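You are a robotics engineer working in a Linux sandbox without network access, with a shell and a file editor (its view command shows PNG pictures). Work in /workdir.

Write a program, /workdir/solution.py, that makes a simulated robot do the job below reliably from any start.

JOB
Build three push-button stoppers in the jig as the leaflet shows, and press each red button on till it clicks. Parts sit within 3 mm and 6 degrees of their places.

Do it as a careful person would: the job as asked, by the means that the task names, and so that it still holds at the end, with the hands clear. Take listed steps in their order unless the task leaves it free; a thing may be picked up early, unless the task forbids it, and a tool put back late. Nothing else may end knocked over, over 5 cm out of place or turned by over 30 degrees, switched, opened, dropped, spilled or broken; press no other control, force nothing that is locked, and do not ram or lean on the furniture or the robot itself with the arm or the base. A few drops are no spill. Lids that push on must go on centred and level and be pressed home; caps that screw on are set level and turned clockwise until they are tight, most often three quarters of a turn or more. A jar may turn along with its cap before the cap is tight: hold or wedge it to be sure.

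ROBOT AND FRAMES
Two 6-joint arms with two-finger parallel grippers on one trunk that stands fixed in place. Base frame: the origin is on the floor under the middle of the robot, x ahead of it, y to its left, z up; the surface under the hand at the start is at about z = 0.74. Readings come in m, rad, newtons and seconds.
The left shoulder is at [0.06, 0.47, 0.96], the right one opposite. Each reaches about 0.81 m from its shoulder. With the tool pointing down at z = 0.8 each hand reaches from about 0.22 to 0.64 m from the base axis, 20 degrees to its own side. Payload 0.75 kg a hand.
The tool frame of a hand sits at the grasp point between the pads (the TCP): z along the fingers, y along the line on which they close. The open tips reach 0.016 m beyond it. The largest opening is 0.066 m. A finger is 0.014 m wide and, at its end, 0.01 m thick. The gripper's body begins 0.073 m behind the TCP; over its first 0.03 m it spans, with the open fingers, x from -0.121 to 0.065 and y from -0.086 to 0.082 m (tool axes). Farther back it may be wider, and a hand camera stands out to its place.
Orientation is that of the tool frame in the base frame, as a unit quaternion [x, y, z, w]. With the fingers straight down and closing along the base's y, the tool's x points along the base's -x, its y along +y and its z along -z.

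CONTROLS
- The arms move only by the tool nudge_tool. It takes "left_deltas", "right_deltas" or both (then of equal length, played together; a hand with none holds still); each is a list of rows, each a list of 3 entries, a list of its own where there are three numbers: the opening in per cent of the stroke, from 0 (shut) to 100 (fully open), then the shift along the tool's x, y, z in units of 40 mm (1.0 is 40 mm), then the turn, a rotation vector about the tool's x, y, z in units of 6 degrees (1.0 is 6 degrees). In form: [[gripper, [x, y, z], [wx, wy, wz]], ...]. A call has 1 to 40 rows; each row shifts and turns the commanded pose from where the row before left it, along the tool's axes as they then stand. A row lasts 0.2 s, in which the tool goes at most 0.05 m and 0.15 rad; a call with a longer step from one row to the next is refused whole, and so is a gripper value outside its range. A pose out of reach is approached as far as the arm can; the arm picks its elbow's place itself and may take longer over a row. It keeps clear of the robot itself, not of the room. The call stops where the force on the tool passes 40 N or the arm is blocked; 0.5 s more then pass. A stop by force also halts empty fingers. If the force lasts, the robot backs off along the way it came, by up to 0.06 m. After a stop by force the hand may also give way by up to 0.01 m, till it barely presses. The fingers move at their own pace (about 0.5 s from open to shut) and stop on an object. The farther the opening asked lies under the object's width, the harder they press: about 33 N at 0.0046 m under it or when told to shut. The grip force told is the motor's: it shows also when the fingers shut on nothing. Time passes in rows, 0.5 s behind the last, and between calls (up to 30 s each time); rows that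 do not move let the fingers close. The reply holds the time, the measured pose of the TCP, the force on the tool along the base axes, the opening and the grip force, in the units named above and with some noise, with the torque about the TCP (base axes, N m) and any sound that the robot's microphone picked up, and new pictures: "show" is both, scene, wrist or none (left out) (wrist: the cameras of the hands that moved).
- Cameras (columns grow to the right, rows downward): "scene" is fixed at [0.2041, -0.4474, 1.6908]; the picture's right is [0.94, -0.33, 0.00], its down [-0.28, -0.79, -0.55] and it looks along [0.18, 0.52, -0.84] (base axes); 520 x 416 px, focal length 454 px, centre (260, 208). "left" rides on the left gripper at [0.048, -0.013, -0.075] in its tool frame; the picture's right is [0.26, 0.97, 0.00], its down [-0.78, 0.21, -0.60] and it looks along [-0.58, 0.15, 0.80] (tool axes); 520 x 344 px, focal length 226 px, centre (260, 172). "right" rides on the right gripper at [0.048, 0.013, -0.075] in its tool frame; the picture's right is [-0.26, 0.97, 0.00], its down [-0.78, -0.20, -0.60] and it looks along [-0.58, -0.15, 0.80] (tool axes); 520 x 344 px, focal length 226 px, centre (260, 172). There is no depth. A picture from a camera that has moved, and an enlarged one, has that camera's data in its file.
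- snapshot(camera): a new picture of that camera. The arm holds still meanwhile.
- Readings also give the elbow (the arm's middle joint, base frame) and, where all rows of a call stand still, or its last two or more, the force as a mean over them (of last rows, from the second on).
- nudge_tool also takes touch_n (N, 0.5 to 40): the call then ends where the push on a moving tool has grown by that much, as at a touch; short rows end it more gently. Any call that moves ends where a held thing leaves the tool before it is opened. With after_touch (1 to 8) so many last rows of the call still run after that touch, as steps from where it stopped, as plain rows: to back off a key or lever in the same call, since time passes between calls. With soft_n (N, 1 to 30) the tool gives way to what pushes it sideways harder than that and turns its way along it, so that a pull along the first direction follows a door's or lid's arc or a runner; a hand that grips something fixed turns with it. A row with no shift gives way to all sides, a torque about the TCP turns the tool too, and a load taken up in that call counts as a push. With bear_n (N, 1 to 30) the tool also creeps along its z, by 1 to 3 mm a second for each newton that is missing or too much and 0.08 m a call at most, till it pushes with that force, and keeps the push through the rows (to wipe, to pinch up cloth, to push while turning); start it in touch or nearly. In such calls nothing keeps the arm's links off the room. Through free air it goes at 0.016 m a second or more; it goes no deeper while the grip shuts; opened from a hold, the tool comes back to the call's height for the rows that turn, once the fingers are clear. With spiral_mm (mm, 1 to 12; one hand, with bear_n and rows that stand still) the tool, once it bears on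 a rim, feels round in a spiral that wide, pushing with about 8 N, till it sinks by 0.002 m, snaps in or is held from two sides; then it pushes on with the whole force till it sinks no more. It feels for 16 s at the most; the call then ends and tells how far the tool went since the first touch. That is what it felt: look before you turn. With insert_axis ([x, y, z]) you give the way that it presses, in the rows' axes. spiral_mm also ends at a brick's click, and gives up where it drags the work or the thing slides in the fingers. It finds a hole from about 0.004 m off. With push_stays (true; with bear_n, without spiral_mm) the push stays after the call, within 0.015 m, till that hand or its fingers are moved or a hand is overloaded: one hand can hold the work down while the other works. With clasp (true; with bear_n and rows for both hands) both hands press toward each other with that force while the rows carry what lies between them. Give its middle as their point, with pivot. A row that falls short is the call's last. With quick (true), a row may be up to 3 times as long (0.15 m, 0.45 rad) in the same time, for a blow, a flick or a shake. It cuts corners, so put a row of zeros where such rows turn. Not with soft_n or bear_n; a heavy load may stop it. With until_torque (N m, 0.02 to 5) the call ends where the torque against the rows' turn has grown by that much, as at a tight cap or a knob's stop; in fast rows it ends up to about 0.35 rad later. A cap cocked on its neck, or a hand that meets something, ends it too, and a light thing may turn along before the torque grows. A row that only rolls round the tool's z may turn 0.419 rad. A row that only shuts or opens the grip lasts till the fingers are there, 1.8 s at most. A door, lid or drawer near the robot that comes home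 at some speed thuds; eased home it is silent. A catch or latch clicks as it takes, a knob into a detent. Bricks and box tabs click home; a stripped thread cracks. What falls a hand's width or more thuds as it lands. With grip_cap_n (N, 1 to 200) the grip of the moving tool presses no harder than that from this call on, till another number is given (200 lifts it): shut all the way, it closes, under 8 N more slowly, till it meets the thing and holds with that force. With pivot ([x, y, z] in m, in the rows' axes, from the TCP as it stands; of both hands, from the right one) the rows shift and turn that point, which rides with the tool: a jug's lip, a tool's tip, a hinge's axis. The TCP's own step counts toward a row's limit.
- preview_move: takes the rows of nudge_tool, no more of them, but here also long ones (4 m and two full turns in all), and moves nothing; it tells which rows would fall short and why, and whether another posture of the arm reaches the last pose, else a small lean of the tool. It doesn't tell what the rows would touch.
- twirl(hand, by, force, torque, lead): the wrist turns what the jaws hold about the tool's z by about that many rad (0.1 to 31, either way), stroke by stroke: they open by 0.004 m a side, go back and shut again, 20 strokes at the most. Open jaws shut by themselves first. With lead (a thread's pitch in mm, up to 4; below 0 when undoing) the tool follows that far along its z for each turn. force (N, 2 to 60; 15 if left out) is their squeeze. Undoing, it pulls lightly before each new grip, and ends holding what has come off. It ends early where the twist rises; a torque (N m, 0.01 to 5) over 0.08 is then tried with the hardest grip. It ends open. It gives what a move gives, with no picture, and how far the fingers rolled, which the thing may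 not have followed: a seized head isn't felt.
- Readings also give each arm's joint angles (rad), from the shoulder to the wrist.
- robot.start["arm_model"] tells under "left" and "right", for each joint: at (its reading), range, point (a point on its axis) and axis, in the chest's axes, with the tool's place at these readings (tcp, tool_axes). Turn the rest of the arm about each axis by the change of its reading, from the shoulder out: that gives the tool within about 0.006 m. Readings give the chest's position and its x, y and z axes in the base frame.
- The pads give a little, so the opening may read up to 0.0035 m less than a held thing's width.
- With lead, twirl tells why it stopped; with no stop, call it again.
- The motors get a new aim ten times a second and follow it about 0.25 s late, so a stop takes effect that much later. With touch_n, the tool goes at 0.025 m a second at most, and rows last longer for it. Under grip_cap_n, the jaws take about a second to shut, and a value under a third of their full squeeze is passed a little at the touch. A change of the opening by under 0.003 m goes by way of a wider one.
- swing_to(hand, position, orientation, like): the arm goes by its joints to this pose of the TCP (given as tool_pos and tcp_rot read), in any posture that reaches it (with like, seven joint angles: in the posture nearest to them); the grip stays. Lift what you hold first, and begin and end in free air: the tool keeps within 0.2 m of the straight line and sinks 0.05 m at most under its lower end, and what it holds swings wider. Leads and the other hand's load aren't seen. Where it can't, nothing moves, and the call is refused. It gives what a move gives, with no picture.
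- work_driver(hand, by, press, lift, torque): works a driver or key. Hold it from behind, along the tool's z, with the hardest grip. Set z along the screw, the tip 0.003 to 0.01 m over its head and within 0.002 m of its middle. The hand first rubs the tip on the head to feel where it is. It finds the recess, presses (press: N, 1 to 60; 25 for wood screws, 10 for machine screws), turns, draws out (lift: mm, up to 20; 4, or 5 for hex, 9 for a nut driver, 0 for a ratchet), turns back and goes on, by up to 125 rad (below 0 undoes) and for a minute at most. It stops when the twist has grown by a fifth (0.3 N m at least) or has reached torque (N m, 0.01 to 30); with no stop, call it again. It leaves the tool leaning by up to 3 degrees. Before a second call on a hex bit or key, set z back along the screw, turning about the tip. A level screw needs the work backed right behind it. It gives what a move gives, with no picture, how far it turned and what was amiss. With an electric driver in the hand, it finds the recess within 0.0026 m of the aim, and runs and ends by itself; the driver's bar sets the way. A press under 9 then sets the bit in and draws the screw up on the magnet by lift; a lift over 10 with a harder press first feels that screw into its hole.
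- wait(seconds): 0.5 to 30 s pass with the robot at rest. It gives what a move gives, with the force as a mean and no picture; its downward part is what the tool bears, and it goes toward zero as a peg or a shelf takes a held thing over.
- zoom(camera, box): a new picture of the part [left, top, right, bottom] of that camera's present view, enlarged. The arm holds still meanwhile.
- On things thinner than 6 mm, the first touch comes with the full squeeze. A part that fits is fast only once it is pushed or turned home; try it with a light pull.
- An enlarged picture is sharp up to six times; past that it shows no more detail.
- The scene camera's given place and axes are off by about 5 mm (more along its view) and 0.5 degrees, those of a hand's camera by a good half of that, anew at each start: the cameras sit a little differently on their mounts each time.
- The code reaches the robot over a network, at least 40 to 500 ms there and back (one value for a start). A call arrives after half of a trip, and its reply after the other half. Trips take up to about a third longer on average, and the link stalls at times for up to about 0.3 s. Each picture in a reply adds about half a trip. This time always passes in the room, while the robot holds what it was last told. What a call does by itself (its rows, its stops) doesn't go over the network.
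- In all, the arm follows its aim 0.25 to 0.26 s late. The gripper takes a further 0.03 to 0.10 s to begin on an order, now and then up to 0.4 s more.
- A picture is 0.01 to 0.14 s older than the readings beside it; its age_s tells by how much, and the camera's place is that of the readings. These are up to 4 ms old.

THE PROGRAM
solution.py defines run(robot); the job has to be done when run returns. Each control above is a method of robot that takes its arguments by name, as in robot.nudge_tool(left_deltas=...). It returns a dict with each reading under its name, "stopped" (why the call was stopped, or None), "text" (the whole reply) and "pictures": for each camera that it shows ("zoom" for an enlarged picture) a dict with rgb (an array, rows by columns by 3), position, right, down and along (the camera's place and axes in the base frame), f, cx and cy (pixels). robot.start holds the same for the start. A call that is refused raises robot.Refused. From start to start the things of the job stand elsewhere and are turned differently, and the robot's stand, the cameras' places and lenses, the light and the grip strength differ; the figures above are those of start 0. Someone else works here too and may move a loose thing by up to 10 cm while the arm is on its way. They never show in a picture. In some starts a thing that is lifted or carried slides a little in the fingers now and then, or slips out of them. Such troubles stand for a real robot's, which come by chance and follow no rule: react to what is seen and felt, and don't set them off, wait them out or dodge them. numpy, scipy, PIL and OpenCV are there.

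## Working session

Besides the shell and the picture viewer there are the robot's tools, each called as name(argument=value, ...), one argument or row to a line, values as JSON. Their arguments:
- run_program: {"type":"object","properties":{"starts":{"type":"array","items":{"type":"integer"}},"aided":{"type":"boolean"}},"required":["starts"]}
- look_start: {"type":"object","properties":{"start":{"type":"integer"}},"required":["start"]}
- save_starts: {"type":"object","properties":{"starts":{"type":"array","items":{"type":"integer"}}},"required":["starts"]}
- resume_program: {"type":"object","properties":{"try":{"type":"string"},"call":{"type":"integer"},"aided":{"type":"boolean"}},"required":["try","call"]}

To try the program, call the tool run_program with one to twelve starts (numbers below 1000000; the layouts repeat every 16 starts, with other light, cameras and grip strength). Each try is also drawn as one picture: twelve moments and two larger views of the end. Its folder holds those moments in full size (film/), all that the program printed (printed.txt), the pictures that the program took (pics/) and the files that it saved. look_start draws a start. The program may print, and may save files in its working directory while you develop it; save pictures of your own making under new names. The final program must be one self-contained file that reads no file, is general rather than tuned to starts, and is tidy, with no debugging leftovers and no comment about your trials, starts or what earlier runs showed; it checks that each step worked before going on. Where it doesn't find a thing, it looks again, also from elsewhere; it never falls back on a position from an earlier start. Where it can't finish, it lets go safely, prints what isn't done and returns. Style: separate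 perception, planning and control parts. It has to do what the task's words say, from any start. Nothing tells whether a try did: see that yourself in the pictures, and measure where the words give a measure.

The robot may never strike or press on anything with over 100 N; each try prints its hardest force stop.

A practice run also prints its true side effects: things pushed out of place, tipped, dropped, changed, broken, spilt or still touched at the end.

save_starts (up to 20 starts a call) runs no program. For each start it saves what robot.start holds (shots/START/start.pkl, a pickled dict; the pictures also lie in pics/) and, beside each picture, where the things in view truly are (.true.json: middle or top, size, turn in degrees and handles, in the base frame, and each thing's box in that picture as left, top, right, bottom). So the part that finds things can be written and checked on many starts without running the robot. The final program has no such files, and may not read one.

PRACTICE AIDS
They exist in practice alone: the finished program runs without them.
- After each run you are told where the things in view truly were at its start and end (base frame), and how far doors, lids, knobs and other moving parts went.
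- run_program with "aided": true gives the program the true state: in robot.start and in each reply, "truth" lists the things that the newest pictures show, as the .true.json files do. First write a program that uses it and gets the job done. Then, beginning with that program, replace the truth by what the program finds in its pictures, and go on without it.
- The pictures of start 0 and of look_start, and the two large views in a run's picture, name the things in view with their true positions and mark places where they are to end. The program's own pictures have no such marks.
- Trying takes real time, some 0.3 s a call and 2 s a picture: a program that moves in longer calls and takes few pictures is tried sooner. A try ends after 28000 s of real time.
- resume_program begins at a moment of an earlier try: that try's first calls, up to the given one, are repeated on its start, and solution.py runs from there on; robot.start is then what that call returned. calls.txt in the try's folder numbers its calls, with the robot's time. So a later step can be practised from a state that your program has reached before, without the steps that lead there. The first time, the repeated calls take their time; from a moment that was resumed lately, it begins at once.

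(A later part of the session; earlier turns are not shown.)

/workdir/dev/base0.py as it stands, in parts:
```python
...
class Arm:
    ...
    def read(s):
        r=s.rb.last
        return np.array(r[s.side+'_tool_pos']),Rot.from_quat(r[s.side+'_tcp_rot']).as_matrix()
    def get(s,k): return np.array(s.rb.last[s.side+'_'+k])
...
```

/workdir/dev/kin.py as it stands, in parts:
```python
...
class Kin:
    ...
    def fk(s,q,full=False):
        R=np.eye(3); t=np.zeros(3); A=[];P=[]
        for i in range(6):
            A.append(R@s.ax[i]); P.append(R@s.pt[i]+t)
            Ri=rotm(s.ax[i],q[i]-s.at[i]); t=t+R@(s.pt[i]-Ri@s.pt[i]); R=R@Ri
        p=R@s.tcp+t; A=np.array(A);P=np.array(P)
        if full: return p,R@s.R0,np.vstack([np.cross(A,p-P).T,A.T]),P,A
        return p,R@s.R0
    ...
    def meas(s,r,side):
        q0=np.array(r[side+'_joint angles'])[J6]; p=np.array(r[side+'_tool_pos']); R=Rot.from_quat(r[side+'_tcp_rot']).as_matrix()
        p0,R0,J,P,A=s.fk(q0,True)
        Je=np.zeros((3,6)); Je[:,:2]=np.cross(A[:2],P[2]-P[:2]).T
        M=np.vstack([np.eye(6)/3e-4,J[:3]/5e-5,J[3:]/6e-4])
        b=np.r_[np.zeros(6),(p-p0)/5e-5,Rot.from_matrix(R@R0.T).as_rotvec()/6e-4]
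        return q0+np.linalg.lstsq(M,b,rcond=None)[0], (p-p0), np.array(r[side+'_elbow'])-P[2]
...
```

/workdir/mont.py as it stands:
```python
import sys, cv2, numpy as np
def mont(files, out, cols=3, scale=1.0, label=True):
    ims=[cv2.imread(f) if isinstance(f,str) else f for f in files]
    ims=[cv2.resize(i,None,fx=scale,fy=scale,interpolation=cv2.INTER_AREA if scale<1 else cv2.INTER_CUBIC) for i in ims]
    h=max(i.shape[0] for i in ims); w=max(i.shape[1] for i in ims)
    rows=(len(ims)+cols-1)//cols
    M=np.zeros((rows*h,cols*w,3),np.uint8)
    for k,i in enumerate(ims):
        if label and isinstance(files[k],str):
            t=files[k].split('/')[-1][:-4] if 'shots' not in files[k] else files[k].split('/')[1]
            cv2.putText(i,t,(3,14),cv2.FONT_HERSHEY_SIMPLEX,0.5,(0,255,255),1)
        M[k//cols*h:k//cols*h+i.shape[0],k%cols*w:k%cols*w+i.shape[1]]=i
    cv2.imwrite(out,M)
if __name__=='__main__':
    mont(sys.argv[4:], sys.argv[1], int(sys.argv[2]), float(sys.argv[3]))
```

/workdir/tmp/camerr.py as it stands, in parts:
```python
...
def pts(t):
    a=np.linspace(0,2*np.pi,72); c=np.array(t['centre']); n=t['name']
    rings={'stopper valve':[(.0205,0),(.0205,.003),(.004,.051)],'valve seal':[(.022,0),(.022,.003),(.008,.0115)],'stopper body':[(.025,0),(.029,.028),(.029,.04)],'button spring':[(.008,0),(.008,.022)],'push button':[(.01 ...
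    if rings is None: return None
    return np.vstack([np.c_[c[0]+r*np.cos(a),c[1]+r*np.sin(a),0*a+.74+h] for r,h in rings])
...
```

View /workdir/tmp/a.png

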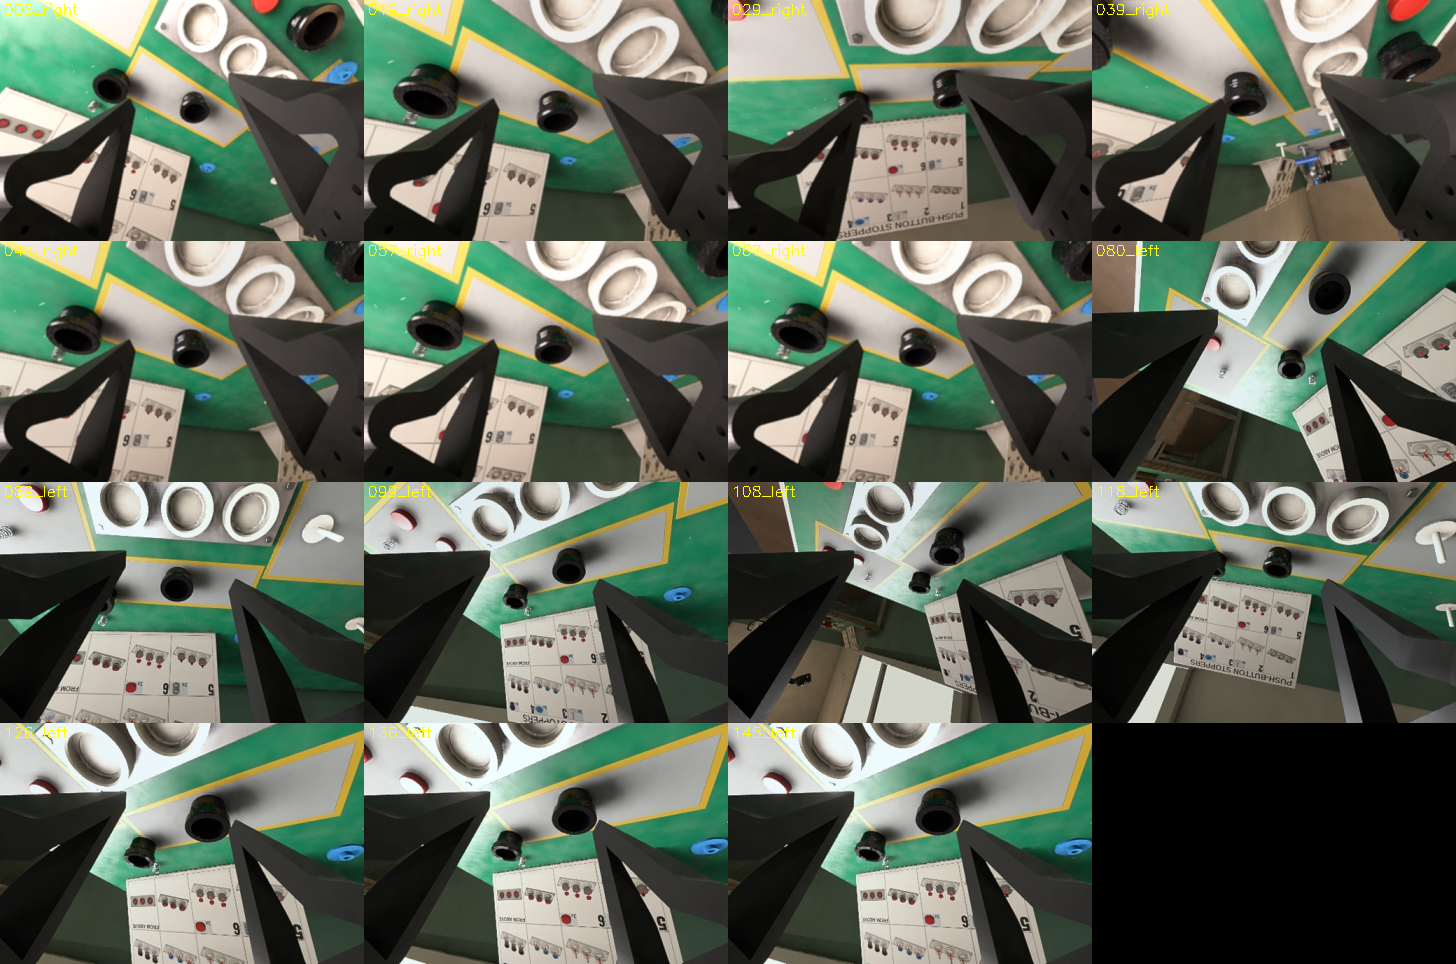

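```bash
cd /workdir; cat > dev/ld.py <<'EOF'
import pickle, glob, json, cv2, numpy as np, os
def load(run):
    """log items with their pictures attached"""
    L=pickle.load(open(run+'/log.pkl','rb')); files=sorted(glob.glob(run+'/pics/*.png')); k=0; out=[]
    fs={}
    for f in files:
        j=json.load(open(f[:-4]+'.json')); fs.setdefault((tuple(np.round(j['position'],4)),round(j['f'],1),round(j['cx'],1),round(j['cy'],1)),[]).append(f)
    for n,kw,r in L:
        for c,p in r.get('pictures',{}).items():
            key=(tuple(np.round(p['position'],4)),round(p['f'],1),round(p['cx'],1),round(p['cy'],1))
            if fs.get(key): p['file']=fs[key].pop(0)
    return L
def rgb(p): return cv2.imread(p['file'])[...,::-1].copy()
EOF
python3 - <<'EOF'
import sys; sys.path.insert(0,'dev')
from ld import *
L=load('runs/005_start0')
for n,kw,r in L[5:9]:
    print(n,r.get('pictures'),str(r.get('truth'))[:400])
EOF
ls runs/005_start0/pics | head; cat > tmp/w.py <<'EOF'
import json, pickle, numpy as np, glob, cv2, sys
from scipy.optimize import least_squares
from scipy.spatial.transform import Rotation as Rot
exec(open('tmp/camerr.py').read().split('for s in range')[0])
s=0;c='scene'
st=pickle.load(open(f'shots/{s}/start.pkl','rb'))
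p=st['pictures'][c]; R=np.array([p['right'],p['down'],p['along']]).T; P=np.array(p['position'])
T=[t for t in json.load(open(f'shots/{s}/pics/000_{c}.true.json'))['things'] if pts(t) is not None and 'box' in t]
def res(x):
    R2=Rot.from_rotvec(x[:3]).as_matrix()@R; r=[]
    for t in T:
        q=(pts(t)-P-x[3:])@R2; u=q[:,:2]/q[:,2:]*p['f']+[p['cx'],p['cy']]
        r+=list(np.r_[u.min(0),u.max(0)]-t['box'])
    return np.r_[r,x[3:]*30]
x=least_squares(res,np.zeros(6),loss='cauchy',f_scale=1.0).x
R=Rot.from_rotvec(x[:3]).as_matrix()@R; P=P+x[3:]
z=json.load(open('runs/002_start0/pics/006_zoom.json')); I=cv2.imread('runs/002_start0/pics/006_zoom.png')
X,Y=np.meshgrid(np.arange(.52,.36,-.00025),np.arange(.2,-.1,-.00025),indexing='ij')
q=(np.dstack([X,Y,0*X+.748])-P)@R; u=(q[...,:2]/q[...,2:]*z['f']+[z['cx']-.5,z['cy']-.5]).astype(np.float32)
im=cv2.remap(I,u[...,0],u[...,1],cv2.INTER_CUBIC); cv2.imwrite('tmp/a.png',im)
EOF
python3 tmp/w.py
```

```text
preview_move {} [{'name': 'stopper valve', 'centre': [0.337, 0.426, 0.765], 'size': [0.041, 0.041, 0.051], 'yaw': 36.0, 'tilt': 0, 'foot_top_z': [0.74, 0.791]}, {'name': 'valve seal', 'centre': [0.517, 0.176, 0.746], 'size': [0.045, 0.043, 0.012], 'yaw': -111.0, 'tilt': 0, 'foot_top_z': [0.74, 0.751]}, {'name': 'stopper body', 'centre': [0.41, 0.278, 0.76], 'size': [0.058, 0.058, 0.04], 'yaw': 9.0, 'tilt': 0, 'fo
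preview_move {} [{'name': 'stopper valve', 'centre': [0.337, 0.426, 0.765], 'size': [0.041, 0.041, 0.051], 'yaw': 36.0, 'tilt': 0, 'foot_top_z': [0.74, 0.791]}, {'name': 'valve seal', 'centre': [0.517, 0.176, 0.746], 'size': [0.045, 0.043, 0.012], 'yaw': -111.0, 'tilt': 0, 'foot_top_z': [0.74, 0.751]}, {'name': 'stopper body', 'centre': [0.41, 0.278, 0.76], 'size': [0.058, 0.058, 0.04], 'yaw': 9.0, 'tilt': 0, 'fo
nudge_tool {'right': {'position': array([ 0.3757, -0.0385,  1.0192]), 'right': array([-0.6009,  0.7992,  0.0155]), 'down': array([0.6168, 0.4513, 0.6449]), 'along': array([ 0.5084,  0.3971, -0.7642]), 'f': 225.9, 'cx': 260.0, 'cy': 172.0, 'age_s': 0.053, 'file': 'runs/005_start0/pics/007_right.png'}} [{'name': 'stopper valve', 'centre': [0.337, 0.426, 0.765], 'size': [0.041, 0.041, 0.051], 'yaw': 36.0, 'tilt': 0, 'foot_top_z': [0.74, 0.791]}, {'name': 'valve seal', 'centre': [0.517, 0.176, 0.746], 'size': [0.045, 0.043, 0.012], 'yaw': -111.0, 'tilt': 0, 'foot_top_z': [0.74, 0.751]}, {'name': 'stopper body', 'centre': [0.41, 0.278, 0.76], 'size': [0.058, 0.058, 0.04], 'yaw': 9.0, 'tilt': 0, 'fo
preview_move {} [{'name': 'stopper valve', 'centre': [0.337, 0.426, 0.765], 'size': [0.041, 0.041, 0.051], 'yaw': 36.0, 'tilt': 0, 'foot_top_z': [0.74, 0.791]}, {'name': 'valve seal', 'centre': [0.517, 0.176, 0.746], 'size': [0.045, 0.043, 0.012], 'yaw': -111.0, 'tilt': 0, 'foot_top_z': [0.74, 0.751]}, {'name': 'stopper body', 'centre': [0.41, 0.278, 0.76], 'size': [0.058, 0.058, 0.04], 'yaw': 9.0, 'tilt': 0, 'fo
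000_left.json
000_left.png
000_right.json
000_right.png
000_scene.json
000_scene.png
007_right.json
007_right.png
010_right.json
010_right.png
```

View /workdir/tmp/a.png

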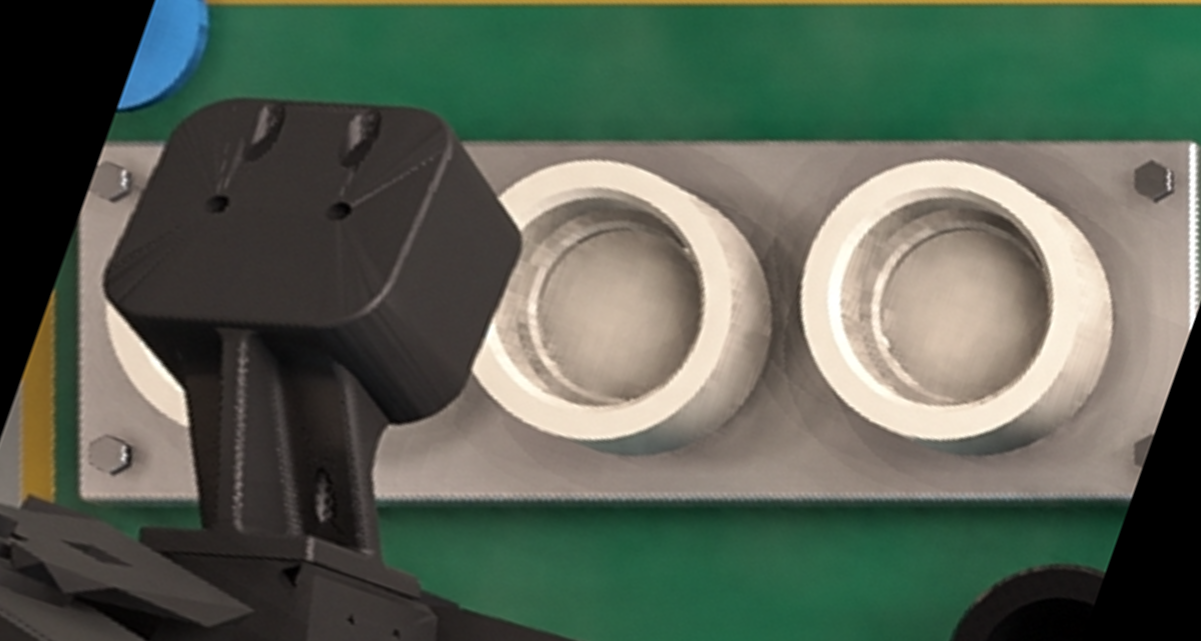

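```bash
cd /workdir; cat >> tmp/w.py <<'EOF'
I=p['rgb'][...,::-1].copy()
X,Y=np.meshgrid(np.arange(.44+.25,.44-.2,-.001),np.arange(.04+.5,.04-.5,-.001),indexing='ij')
q=(np.dstack([X,Y,0*X+.74])-P)@R; u=(q[...,:2]/q[...,2:]*p['f']+[p['cx']-.5,p['cy']-.5]).astype(np.float32)
im=cv2.remap(I,u[...,0],u[...,1],cv2.INTER_CUBIC)
for k in range(0,1000,50): im[:8,k]=255; cv2.putText(im,str(500-k),(k-10,20),0,.35,(0,255,255))
for k in range(0,450,50): im[k,:8]=255; cv2.putText(im,str(250-k),(10,k+3),0,.35,(0,255,255))
cv2.imwrite('tmp/a.png',im)
EOF
python3 tmp/w.py
```

```text
(no output)
```

View /workdir/tmp/a.png

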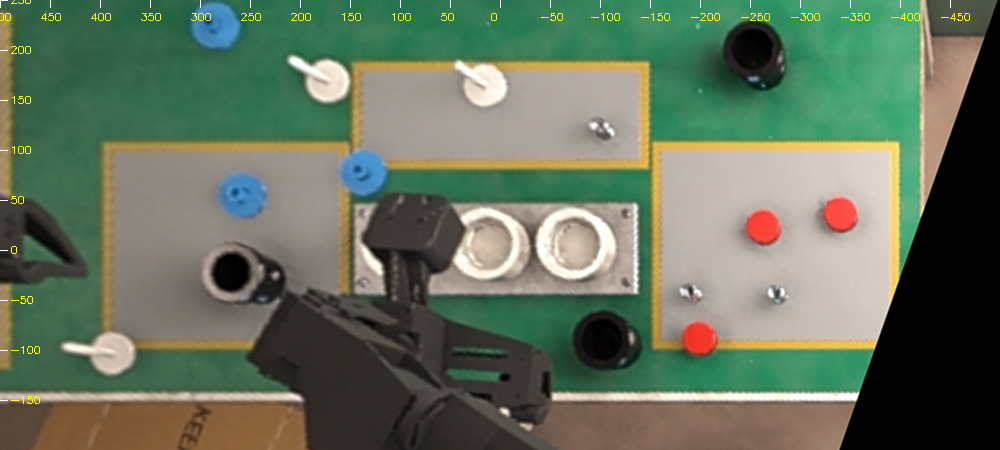

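```bash
cd /workdir; cat > dev/off.py <<'EOF'
"""offline ground-truth camera poses from tapes + nests"""
import numpy as np, cv2, pickle, sys
from scipy.spatial.transform import Rotation as Rot
from scipy.optimize import least_squares
from scipy.ndimage import map_coordinates as mc
sys.path.insert(0,'/workdir/dev')
from ld import *
G0=dict(a0=-.098,a1=.108,b0=.151,b1=.399,c0=.081,c1=.188,d=.148,w=.008,Ro=.034,Ri=.026,H=.030,pitch=.085)
def rect(x0,x1,y0,y1,z,step=.006):
    P=[];T=[]
    for a,b in (((x0,y0),(x1,y0)),((x1,y0),(x1,y1)),((x1,y1),(x0,y1)),((x0,y1),(x0,y0))):
        a=np.array(a);b=np.array(b); n=24; t=(np.arange(n)+.5)/n*.94+.03
        P.append(np.c_[a+t[:,None]*(b-a),np.full(n,z)]); T.append(np.tile(np.r_[(b-a)/np.linalg.norm(b-a),0],(n,1)))
    return np.vstack(P),np.vstack(T)
def circ(c,r,n=48):
    a=np.arange(n)*2*np.pi/n
    return np.array(c)+r*np.c_[np.cos(a),np.sin(a),0*a],np.c_[-np.sin(a),np.cos(a),0*a]
def model(g):
    P=[];T=[];K=[]
    for x0,x1,y0,y1 in ((g['a0'],g['a1'],g['b0'],g['b1']),(g['a0'],g['a1'],-g['b1'],-g['b0']),(g['c0'],g['c1'],-g['d'],g['d'])):
        w=g['w']
        for k,(p,t) in enumerate((rect(x0,x1,y0,y1,0.0003),rect(x0+w,x1-w,y0+w,y1-w,0.0003))):
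            P.append(p);T.append(t);K+= [k]*len(p)
    for j in (-1,0,1):
        for k,r in ((2,g['Ro']),(3,g['Ri'])):
            p,t=circ([0,j*g['pitch'],g['H']],r); P.append(p);T.append(t);K+=[k]*len(p)
    return np.vstack(P),np.vstack(T),np.array(K)
def proj(p,R,C,X):
    q=(X-C)@R; z=np.maximum(q[...,2:],1e-3)
    return q[...,:2]/z*p['f']+[p['cx']-.5,p['cy']-.5]
def cam(p): return Rot.from_matrix(np.array([p['right'],p['down'],p['along']]).T).as_matrix(),np.array(p['position'])
def chans(im):
    f=im.astype(np.float32); Y=np.minimum(f[...,0],f[...,1])-f[...,2]; L=f.mean(2)
    return Y,L
def edges(p,Y,L,R,C,X,T,K,rng):
    u=proj(p,R,C,X); t=proj(p,R,C,X+T*1e-3)-u; t/=np.linalg.norm(t,axis=1)[:,None]+1e-12; n=np.c_[t[:,1],-t[:,0]]
    inw=np.cross([0,0,1],T); sg=np.sign(((proj(p,R,C,X+inw*1e-3)-u)*n).sum(1)); n*=sg[:,None]  # n points inward
    s=np.arange(-rng-1,rng+1.01,.5); H,W=Y.shape
    g=u[:,None,None]+n[:,None,None]*s[None,:,None,None]+t[:,None,None]*np.array([-1,0,1.])[None,None,:,None]
    pr=lambda I: mc(I,[g[...,1],g[...,0]],order=1,mode='nearest').mean(2)
    Lp=pr(L); prof=np.where((K<2)[:,None],pr(Y),Lp)*np.where(K%2==0,1,-1)[:,None]
    d=prof[:,2:]-prof[:,:-2]; d=np.where((K==3)[:,None],np.abs(d),d); ss=s[1:-1]; k=np.clip(d[:,1:-1].argmax(1)+1,1,len(ss)-2); i=np.arange(len(k))
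    a,b,c=d[i,k-1],d[i,k],d[i,k+1]; off=ss[k]+.5*np.clip(.5*(a-c)/np.minimum(a-2*b+c,-1e-6),-1,1)
    ok=(b>np.where(K<2,10,7))&(b>=a)&(b>=c)&(Lp.min(1)>60)&(u[:,0]>3)&(u[:,0]<W-4)&(u[:,1]>3)&(u[:,1]<H-4)&(((X-C)@R)[:,2]>.03)
    return u+n*off[:,None],n,ok
def solve(p,im,org,g,init=None):
    R,C=cam(p); X,T,K=model(g); X=X+org; Y,L=chans(im)
    if init is None:
        M=cv2.GaussianBlur(np.clip((Y-35)/40,0,1)*(im[...,0]>im[...,1]),(0,0),2.5); best=-1
        Xm=(X[K==0]+X[K==1])[::2]/2; R0=R
        for a in np.arange(-7,7.1,1):
          for b in np.arange(-7,7.1,1):
            Rs=Rot.from_rotvec(np.radians([[a,b,c] for c in np.arange(-7,7.1,1)])).as_matrix()@R0
            q=(Xm-C)@Rs; u=(q[...,:2]/np.maximum(q[...,2:],1e-3)*p['f']+[p['cx'],p['cy']]).astype(np.float32)
            sc=cv2.remap(M,u[...,0],u[...,1],cv2.INTER_LINEAR).sum(1)
            if sc.max()>best: best=sc.max(); R=Rs[sc.argmax()]
    else: R,C=init
    for rng in (10,8,6,4,3,2,2):
        e,n,ok=edges(p,Y,L,R,C,X,T,K,rng)
        if rng>4: ok&=K<2
        if ok.sum()<20: return None
        f=lambda x:((proj(p,Rot.from_rotvec(x[:3]).as_matrix()@R,C+x[3:],X[ok])-e[ok])*n[ok]).sum(1)
        o=least_squares(lambda x:np.r_[f(x),x[3:]*30],np.zeros(6),loss='cauchy',f_scale=rng/6); x=o.x
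        R=Rot.from_rotvec(x[:3]).as_matrix()@R; C=C+x[3:]
    return dict(R=R,C=C,e=e,n=n,ok=ok,med=np.median(np.abs(o.fun)),K=K)
def draw(p,im,R,C,X,col=(255,0,255),s=1):
    o=cv2.resize(im,None,fx=s,fy=s,interpolation=cv2.INTER_CUBIC) if s!=1 else im.copy()
    for u in (proj(p,R,C,X)+.5)*s-.5:
        if abs(u).max()<5000: cv2.circle(o,(int(u[0]*16),int(u[1]*16)),8,col,-1,cv2.LINE_AA,4)
    return o
EOF
cat > tmp/an2.py <<'EOF'
import sys; sys.path.insert(0,'dev'); sys.path.insert(0,'.')
from off import *
from mont import mont
np.set_printoptions(precision=1, suppress=True, linewidth=200)
out={}
for run,org in (('runs/005_start0',[.44,.04,.74]),('runs/005_start5',[.39,.09,.74])):
    L=load(run); S=[]; ims=[]; org=np.array(org)
    for n,kw,r in L[1:]:
        for c,p in r['pictures'].items():
            im=rgb(p); s=solve(p,im,org,G0)
            if s is None: continue
            s.update(p=p,r=r,side=c); S.append(s)
            ims.append(draw(p,im,s['R'],s['C'],model(G0)[0]+org)[...,::-1].copy())
    print([(s['ok'].sum().item(),round(s['med'].item(),2)) for s in S])
    out[run]=(org,S)
mont(ims[::7],'tmp/a.png',3,1)
pickle.dump(out,open('tmp/an2.pkl','wb'))
EOF
time python3 tmp/an2.py
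```

```text
[(524, 0.39), (470, 0.48), (360, 0.41), (488, 0.45), (398, 0.52), (516, 0.4), (396, 0.46), (499, 0.44), (381, 0.5), (569, 0.53), (427, 0.41), (585, 0.44), (331, 0.5), (504, 0.47), (441, 0.51), (437, 0.46), (441, 0.51), (440, 0.5), (427, 0.46), (439, 0.5), (441, 0.44), (448, 0.53), (435, 0.48), (427, 0.42), (441, 0.47), (443, 0.47), (423, 0.46), (434, 0.4), (458, 0.35), (343, 0.36), (441, 0.39), (291, 0.39), (426, 0.37), (359, 0.47), (491, 0.39), (321, 0.32), (446, 0.33), (344, 0.4), (456, 0.37), (390, 0.37), (465, 0.4), (370, 0.44), (445, 0.38), (385, 0.42), (541, 0.38), (361, 0.35), (369, 0.36), (361, 0.37), (362, 0.33), (352, 0.38), (360, 0.36), (353, 0.36), (357, 0.37), (353, 0.37), (353, 0.37), (350, 0.37), (362, 0.38), (362, 0.35)]
[(381, 0.27), (454, 0.4), (185, 0.25), (347, 0.27), (272, 0.29), (390, 0.27), (406, 0.36), (443, 0.34), (303, 0.25), (375, 0.29), (276, 0.25), (421, 0.29), (313, 0.48), (483, 0.37), (317, 0.4), (315, 0.43), (314, 0.32), (273, 0.32), (319, 0.42), (304, 0.37), (323, 0.37), (317, 0.37), (318, 0.39), (321, 0.41), (320, 0.4), (319, 0.31), (318, 0.38), (245, 0.28), (271, 0.23), (196, 0.24), (364, 0.18), (185, 0.16), (402, 0.27), (193, 0.23), (278, 0.27), (252, 0.26), (384, 0.22), (274, 0.17), (377, 0.21), (243, 0.25), (298, 0.25), (223, 0.27), (431, 0.24), (329, 0.2), (513, 0.2), (243, 0.18), (242, 0.18), (231, 0.19), (239, 0.2), (238, 0.19), (241, 0.18), (227, 0.19), (235, 0.19), (229, 0.16), (229, 0.19), (237, 0.19), (234, 0.17), (232, 0.18)]
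real	0m32.895s
user	0m32.560s
sys	0m0.428s
```

View /workdir/tmp/a.png

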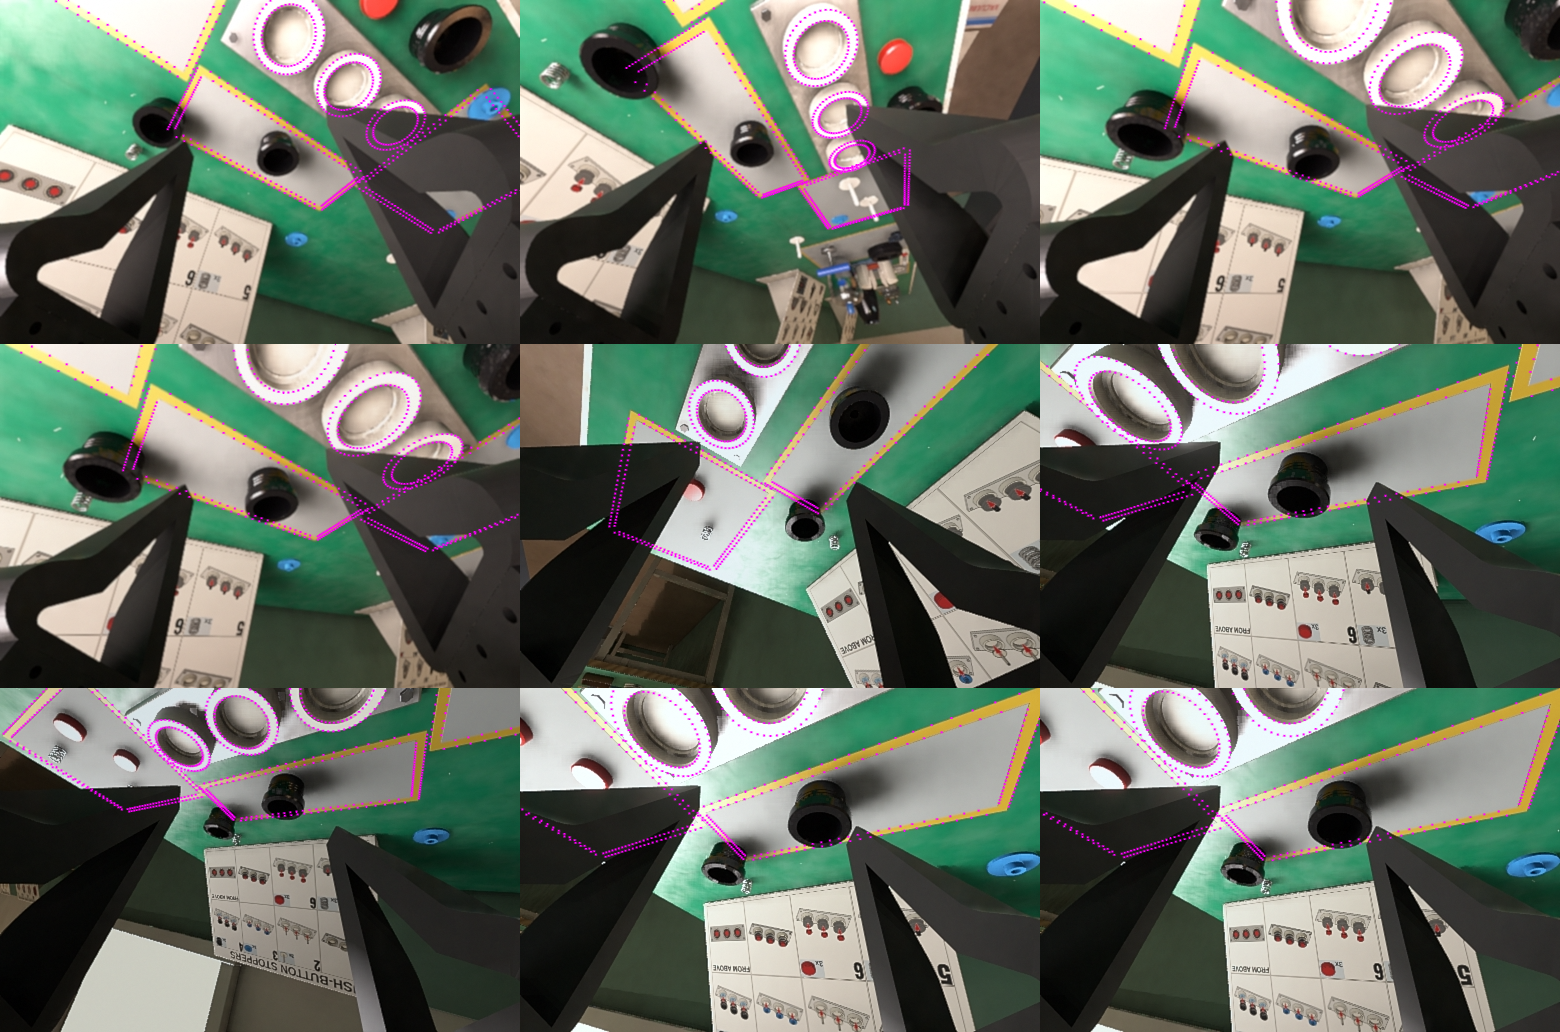

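```bash
cd /workdir; cat > tmp/an3.py <<'EOF'
import sys; sys.path.insert(0,'dev'); sys.path.insert(0,'.')
from off import *
from kin import *
np.set_printoptions(precision=2, suppress=True, linewidth=200)
out=pickle.load(open('tmp/an2.pkl','rb'))
keys=[k for k in G0 if k!='pitch']
def ba(S,org,g):
    # alternate Schur GN
    ex=np.zeros(4)
    for it in range(4):
        Hh=np.zeros((len(keys)+4,)*2); bb=np.zeros(len(keys)+4); keep=[]
        X0=model(g)[0]; dX=[(model({**g,k:g[k]+1e-5})[0]-X0)/1e-5 for k in keys]
        for s in S:
            ok=s['ok']; p=s['p']
            def f(x,X,ex):
                u=proj(p,Rot.from_rotvec(x[:3]).as_matrix()@s['R'],s['C']+x[3:],X[ok]+org); c=np.array([p['cx']-.5,p['cy']-.5]); v=(u-c)/p['f']
                u=c+ex[2:]+p['f']*v*(1+ex[0]+ex[1]*(v**2).sum(1,keepdims=True))
                return ((u-s['e'][ok])*s['n'][ok]).sum(1)
            z=np.zeros(6); r=f(z,X0,ex); w=1/np.sqrt(1+(r/.5)**2)
            A=np.array([(f(z+1e-6*e,X0,ex)-r)/1e-6 for e in np.eye(6)]).T*w[:,None]
            B=np.array([(f(z,X0+1e-6*d,ex)-r)/1e-6 for d in dX]+[(f(z,X0,ex+1e-6*e)-r)/1e-6 for e in np.eye(4)]).T*w[:,None]; r=r*w
            Ap=np.linalg.pinv(A); Bp=B-A@(Ap@B); Hh+=Bp.T@Bp; bb+=Bp.T@r; keep.append((Ap@r,Ap@B,np.median(abs(r))))
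        d=-np.linalg.solve(Hh,bb)
        for s,(a,b,_) in zip(S,keep):
            x=-(a+b@d); s['R']=Rot.from_rotvec(x[:3]).as_matrix()@s['R']; s['C']=s['C']+x[3:]
        g={**g,**{k:g[k]+d[i] for i,k in enumerate(keys)}}; ex=ex+d[-4:]
    print({k:round(v*1e3,2) for k,v in g.items()},'f,k1,cx,cy',ex*[100,100,1,1],np.mean([k[2] for k in keep]))
    return g
import copy
for run,(org,S) in out.items():
    for side in ('left','right'):
        ba([copy.deepcopy(s) for s in S if s['side']==side],org,dict(G0))
EOF
python3 tmp/an3.py | sed 's/np.float64//g'
```

```text
{'a0': (-98.54), 'a1': (109.78), 'b0': (151.78), 'b1': (401.32), 'c0': (81.1), 'c1': (190.1), 'd': (149.64), 'w': (8.96), 'Ro': (34.21), 'Ri': (26.47), 'H': (31.23), 'pitch': 85.0} f,k1,cx,cy [ 0.42 -0.27 -0.14  0.56] 0.24581728854585302
{'a0': (-98.84), 'a1': (108.84), 'b0': (150.62), 'b1': (401.8), 'c0': (80.03), 'c1': (188.41), 'd': (148.23), 'w': (8.75), 'Ro': (34.2), 'Ri': (26.33), 'H': (30.3), 'pitch': 85.0} f,k1,cx,cy [ 0.98 -0.22  0.46  2.14] 0.25333383299000656
{'a0': (-98.96), 'a1': (108.63), 'b0': (151.64), 'b1': (399.93), 'c0': (81.46), 'c1': (188.81), 'd': (148.59), 'w': (8.32), 'Ro': (34.19), 'Ri': (26.47), 'H': (30.52), 'pitch': 85.0} f,k1,cx,cy [ 0.48 -0.18 -0.7   1.54] 0.15625903133358973
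{'a0': (-99.52), 'a1': (109.26), 'b0': (151.5), 'b1': (400.79), 'c0': (81.58), 'c1': (189.59), 'd': (148.37), 'w': (8.46), 'Ro': (34.44), 'Ri': (26.87), 'H': (30.75), 'pitch': 85.0} f,k1,cx,cy [ 1.39 -0.32  0.83  0.3 ] 0.2134479218617845
```

```bash
cd /workdir; sed -i 's/^G0=.*/G0=dict(a0=-.099,a1=.109,b0=.1513,b1=.4003,c0=.0812,c1=.189,d=.1486,w=.0085,Ro=.0342,Ri=.0265,H=.0305,pitch=.085)/' dev/off.py; python3 tmp/an2.py >/dev/null; cat > tmp/an4.py <<'EOF'
import sys; sys.path.insert(0,'dev'); sys.path.insert(0,'.')
from off import *
from kin import *
np.set_printoptions(precision=1, suppress=True, linewidth=200)
out=pickle.load(open('tmp/an2.pkl','rb'))
for run,(org,S0) in out.items():
    st=load(run)[0][2]
    for side in ('left','right'):
        K=Kin(st,side); S=[s for s in S0 if s['side']==side]
        Q=[K.meas(s['r'],side)[0] for s in S]
        M=[]
        for s,q in zip(S,Q):
            p,R=K.fk(q); Rc,C=cam(s['p']); M.append(np.r_[R.T@(C-p),Rot.from_matrix(R.T@Rc).as_rotvec()])
        M=np.mean(M,0); Rm=Rot.from_rotvec(M[3:]).as_matrix()
        def res(x):
            o=[]
            for s,q in zip(S,Q):
                p,R=K.fk(q+x[:6]); C=p+R@(M[:3]+x[6:9])+x[12:15]; Rc=R@Rot.from_rotvec(x[9:12]).as_matrix()@Rm
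                o.append(np.r_[(s['C']-C)*1e3,Rot.from_matrix(s['R']@Rc.T).as_rotvec()*200])
            return np.array(o)
        o=least_squares(lambda x:np.r_[res(x).ravel(),x[6:9]/.003,x[9:12]/.005,x[12:]/.01],np.zeros(15),loss='soft_l1')
        print(run,side,'dq',o.x[:6]*1e3,'mount',o.x[6:12]*1e3,'world',o.x[12:]*1e3)
        r=res(o.x); r[:,3:]*=5
        print(' rms mm, mrad',r[:-13].std(0),' last',r[-13:].std(0))
        if run.endswith('5') and side=='left' or run.endswith('0') and side=='right':
            for s,q,rr in zip(S,Q,r):
                p,R,J,_,_=K.fk(q,True); C=p+R@M[:3]; J=J.copy(); J[:3]+=np.cross(J[3:].T,C-p).T
                print('  ',(q*57.3).round(0),rr,'dq',np.linalg.solve(J,rr))
EOF
python3 tmp/an4.py
```

```text
runs/005_start0 left dq [ 5.6  2.9 -0.7 -6.  20.2  7.9] mount [-1.  -1.7 -2.1 -0.1 -5.1  0.2] world [5.3 1.1 1.6]
 rms mm, mrad [0.4 0.4 0.6 1.9 1.6 2.1]  last [0.1 0.1 0.1 0.4 0.4 0.2]
runs/005_start0 right dq [-6.9  3.9 -0.5 30.  18.3 56.6] mount [-0.6 -0.1  0.3 -1.2  2.6 -0. ] world [ 4.5 -2.   4. ]
 rms mm, mrad [0.1 0.3 0.4 1.4 1.4 0.7]  last [0.1 0.1 0.1 0.3 0.5 0.4]
   [ 52.  57.  19.  -0. 101.   1.] [-0.1 -0.  -0.1  0.4  0.8  0.9] dq [-0.1 -1.3  2.9  1.  -1.5 -0.7]
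   [ 53.  66.  21.   2.  91. -28.] [-0.   0.   0.6 -2.   1.7  0. ] dq [  0.    6.9 -15.5   0.2  11.2   0.4]
   [ 57.  54.  49. -13.  64.  39.] [-0.  -0.1 -0.1  0.9 -0.6  0.8] dq [-0.  -0.9  2.3 -0.1 -2.6 -0.3]
   [ 57.  34.  67. -13.  65.  39.] [ 0.2  0.2  0.3 -0.6  3.3 -1.4] dq [-0.7  2.  -4.5  3.   4.8 -1. ]
   [52. 45. 62.  0. 54. -1.] [-0.1 -0.1 -0.3  0.1 -0.   0.5] dq [ 0.  -0.1  1.2  0.3 -1.2 -0.6]
   [52. 28. 78.  0. 57. -0.] [ 0.1 -0.1 -0.4  1.2 -0.5 -0. ] dq [-0.3 -0.2  1.7  0.5 -2.8 -0.4]
   [ 49.  45.  64.  13.  57. -39.] [-0.1 -0.   0.4 -1.   0.5  0.1] dq [ 0.1 -0.3 -0.7 -0.6  2.   0.6]
   [ 45.  37.  63.  13.  68. -40.] [ 0.2  0.6  0.7 -2.3  0.1  1.1] dq [ 0.9  2.8 -7.2 -2.1  6.   1.5]
   [ 62.  37.  85. -36.  38.  64.] [ 0.1  0.1 -0.3 -0.  -0.8 -1.5] dq [ 0.3  0.8 -0.5 -2.2  0.6  3.1]
   [ 64.  21.  97. -35.  42.  64.] [ 0.3 -0.2 -0.1  1.1  2.   0.2] dq [-1.6 -0.2  0.5  3.3 -1.9 -2.9]
   [52. 36. 86. -0. 25.  1.] [-0.1 -0.1 -0.3  1.3 -2.3 -0.5] dq [ 0.4 -0.7  2.6 -3.3 -4.4  3.3]
   [55. 20. 99. -4. 28.  5.] [-0.1 -0.  -0.6  0.6 -1.4 -0.1] dq [ 0.5  0.1  2.1 -2.5 -3.5  2.3]
   [ 44.  44.  72.  32.  42. -57.] [-0.1 -0.6  0.2 -0.4 -1.2 -0.8] dq [-0.4 -2.3  3.8 -0.4 -2.1 -0.6]
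   [ 39.  22.  95.  35.  43. -65.] [ 0.2  0.7  1.  -3.5  0.6  0. ] dq [ 1.7  1.1 -5.9 -8.2  4.7  9.5]
   [52. 42. 65. -0. 55.  0.] [ 0.  -0.1 -0.1  0.5  0.3 -0. ] dq [-0.3 -0.1  0.4  0.8 -0.5 -0.5]
   [52. 42. 65. -0. 54.  0.] [-0.   0.  -0.1 -0.2 -1.1  0.6] dq [ 0.3 -0.2  0.6 -1.1 -0.9  0.1]
   [52. 42. 65. -0. 54.  0.] [ 0.1  0.  -0.1 -0.  -0.1 -0.1] dq [-0.1  0.3 -0.2 -0.1 -0.   0. ]
   [52. 43. 66. -0. 54.  0.] [ 0.   0.1 -0.1  0.2 -0.2 -0.2] dq [ 0.1  0.4 -0.3 -0.2 -0.3  0.3]
   [52. 41. 66. -0. 54.  0.] [-0.2  0.1  0.1  0.   0.1 -0.7] dq [ 0.3 -0.3  0.1 -0.2  0.2  1.1]
   [52. 42. 66. -0. 54.  0.] [ 0.   0.  -0.1  0.7  0.3 -0.9] dq [-0.2  0.1  0.3  0.6 -0.7  0.5]
   [52. 42. 65. -0. 54.  0.] [ 0.   0.1 -0.   0.3 -0.7 -0.2] dq [ 0.1 -0.   0.1 -0.5 -0.7  0.5]
   [52. 42. 65. -0. 54.  0.] [ 0.1 -0.1 -0.2  0.7  0.3  0. ] dq [-0.4 -0.1  0.9  1.  -1.2 -0.8]
   [52. 42. 66. -0. 54.  0.] [-0.1 -0.1 -0.   0.3 -0.1 -0.1] dq [ 0.  -0.5  1.   0.1 -0.8  0.1]
   [52. 42. 66. -0. 54.  0.] [-0.  -0.1  0.   0.1  0.2  0.4] dq [-0.1 -0.2  0.4  0.4 -0.1 -0.7]
   [52. 42. 65. -0. 54.  0.] [-0.1 -0.2 -0.   0.2 -0.4  0.4] dq [-0.1 -0.9  1.6 -0.  -1.1 -0.5]
   [52. 42. 65. -0. 54.  0.] [-0.2  0.  -0.1  0.2 -0.8  0.2] dq [ 0.4 -0.6  1.3 -0.7 -1.4  0.4]
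   [52. 42. 65. -0. 54. -0.] [-0.1 -0.2  0.  -0.2 -0.9  0.6] dq [ 0.2 -0.9  1.5 -0.8 -1.  -0.2]
runs/005_start5 left dq [ -6.3   3.2  -6.1  27.3 -12.3  71.4] mount [-2.3  1.9  6.   1.2 -0.5 -0.1] world [-3.1  2.6  2.9]
 rms mm, mrad [0.3 0.5 0.5 1.9 1.4 1.5]  last [0.1 0.4 0.1 1.1 0.5 0.8]
   [ 46.  41.  69.   3.  68. -31.] [0.7 0.  1.1 0.3 2.1 0.4] dq [-1.4  1.1 -5.6  1.3  6.2 -1.2]
   [ 46.  41.  48.   3.  88. -31.] [ 0.2  0.4  0.8 -0.7  0.9 -0.3] dq [-1.  -0.8 -1.2  1.2  2.3 -1.2]
   [47. 46. 57. -0. 73.  1.] [ 0.2  0.4  0.5 -2.7 -0.3  0.3] dq [-1.1 -2.5  2.8  1.7 -2.5 -1.3]
   [46. 34. 63. -0. 80.  0.] [ 0.6  0.3  0.2 -1.6  1.9 -1.8] dq [-1.8  1.  -2.2  2.7  1.4 -4. ]
   [43. 42. 66. -2. 69. 27.] [-0.5  1.5 -0.5 -6.3 -3.6 -4.2] dq [ -1.7  -7.7  15.4   2.4 -14.9  -6.1]
   [49. 33. 66. -3. 80. 33.] [ 0.1  0.1 -0.1 -0.4  0.1 -1. ] dq [-0.4  0.   0.4  0.4 -0.7 -1.5]
   [ 41.  35.  81.  15.  49. -43.] [0.1 0.  1.  1.9 0.5 0.8] dq [ 0.1 -0.6 -2.4 -2.7  4.2  3.2]
   [ 40.  20.  90.  14.  57. -43.] [ 0.2  0.2  1.   0.7  1.6 -0.5] dq [-0.8 -0.3 -3.   0.1  5.2 -0.2]
   [42. 25. 98.  2. 38. -5.] [ 0.1 -0.8  0.3  1.3  1.9  1.3] dq [ 1.2  2.1 -4.7 -1.1  4.9  3.3]
   [47. 16. 96. -0. 51.  1.] [ 0.2  0.5  0.1 -0.3  0.5 -2.8] dq [-1.4 -0.6  0.6  2.3  0.1 -5.3]
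   [ 51.  29.  92. -16.  45.  45.] [ 0.5 -0.1 -0.   0.7  2.2  0.6] dq [-1.1  1.9 -3.2  2.8  2.9 -2.8]
   [ 54.  24.  85. -14.  59.  44.] [ 0.   0.7 -0.1 -2.   0.1 -1. ] dq [-1.3 -2.4  4.4  1.4 -4.1 -1.9]
   [ 32.  23. 109.  49.  32. -83.] [-0.2  0.4  1.   1.7  2.1  1.5] dq [-0.3 -2.6 -0.3 -7.6  2.8  9.5]
   [ 28.  10. 113.  41.  41. -75.] [ 0.2 -0.1  0.6  0.4  1.  -1.2] dq [-0.  -0.  -2.6 -2.4  3.5  2.4]
   [ 47.  23. 109.  -2.  14.   3.] [ 0.4  0.5 -0.2 -0.8  1.5 -0.5] dq [ -2.2   0.2   0.4  11.6  -0.2 -12.7]
   [ 46.   0. 125.  -1.  21.   1.] [ 0.5  0.3  0.3  0.7  2.6 -2.4] dq [ -2.6   0.6  -2.   11.3   3.7 -14. ]
   [ 58.  29. 100. -44.  34.  76.] [ 0.   1.1  0.  -1.2 -0.5 -0.5] dq [-1.4 -2.8  5.2 -3.3 -3.8  2.6]
   [ 66.  13. 110. -41.  43.  77.] [ 0.2 -0.2 -0.1  0.5  0.9  1.8] dq [-0.4  1.2 -1.5  1.3  1.4 -0.1]
   [46. 27. 92. -0. 43.  0.] [-0.3  0.2 -0.3 -1.3 -0.1  0.7] dq [-0.  -1.   2.8  0.8 -2.9  0.4]
   [46. 27. 91.  0. 43. -0.] [-0.3  0.3 -0.3 -1.  -1.1 -0.4] dq [ 0.1 -1.3  3.3  0.  -3.6 -0.3]
   [45. 27. 91.  0. 43. -0.] [-0.2 -0.9 -0.3  1.6 -1.6  2. ] dq [ 2.3  1.8 -1.9 -5.2  0.1  7.1]
   [46. 28. 91.  0. 43. -0.] [-0.   0.2 -0.3 -1.  -1.  -0.6] dq [-0.3 -0.6  2.2  0.4 -3.  -1.3]
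   [46. 27. 91.  0. 44. -0.] [-0.3 -0.8 -0.5  1.  -1.8  1.3] dq [ 2.3  1.4 -0.8 -4.4 -1.2  6.1]
   [46. 27. 92.  0. 43.  0.] [-0.3 -0.7 -0.3  1.7 -1.2  1.5] dq [ 2.1  1.4 -1.4 -4.5  0.4  6. ]
   [46. 27. 91. -0. 44.  0.] [-0.2 -0.4 -0.5  0.2 -1.   0.5] dq [ 1.3  0.9  0.2 -2.  -1.7  2.9]
   [46. 27. 91.  0. 44. -0.] [-0.2 -0.7 -0.4  1.6 -1.7  1.5] dq [ 2.   1.5 -1.2 -4.9 -0.3  6.1]
   [46. 27. 91.  0. 43.  0.] [-0.3 -0.2 -0.3 -0.1 -1.4  1.4] dq [ 1.1 -0.2  1.3 -2.4 -2.2  3.8]
   [46. 27. 91. -0. 43. -0.] [-0.3 -0.4 -0.5  0.7 -1.   0.6] dq [ 1.4  0.9  0.3 -2.6 -1.4  3.4]
   [46. 27. 91.  0. 43. -0.] [-0.3 -0.4 -0.3  1.4 -2.  -0.3] dq [ 1.8  0.5  0.1 -4.  -1.   3.6]
   [46. 27. 91. -0. 44.  0.] [-0.5 -0.6 -0.4  0.  -2.2  1. ] dq [ 2.   0.1  1.1 -3.6 -2.7  5. ]
   [46. 27. 91.  0. 44. -1.] [-0.3 -0.7 -0.3  1.7 -1.9 -0. ] dq [ 2.3  1.3 -1.3 -4.6 -0.2  4.7]
runs/005_start5 right dq [ 2.1  3.1 -1.5 -6.5 21.4 43.1] mount [ 1.8  1.  -2.9 -0.4 -5.4 -0.1] world [3.3 0.2 1.6]
 rms mm, mrad [0.2 0.4 0.4 1.4 1.1 1.5]  last [0.1 0.1 0.1 0.6 0.4 0.6]
```

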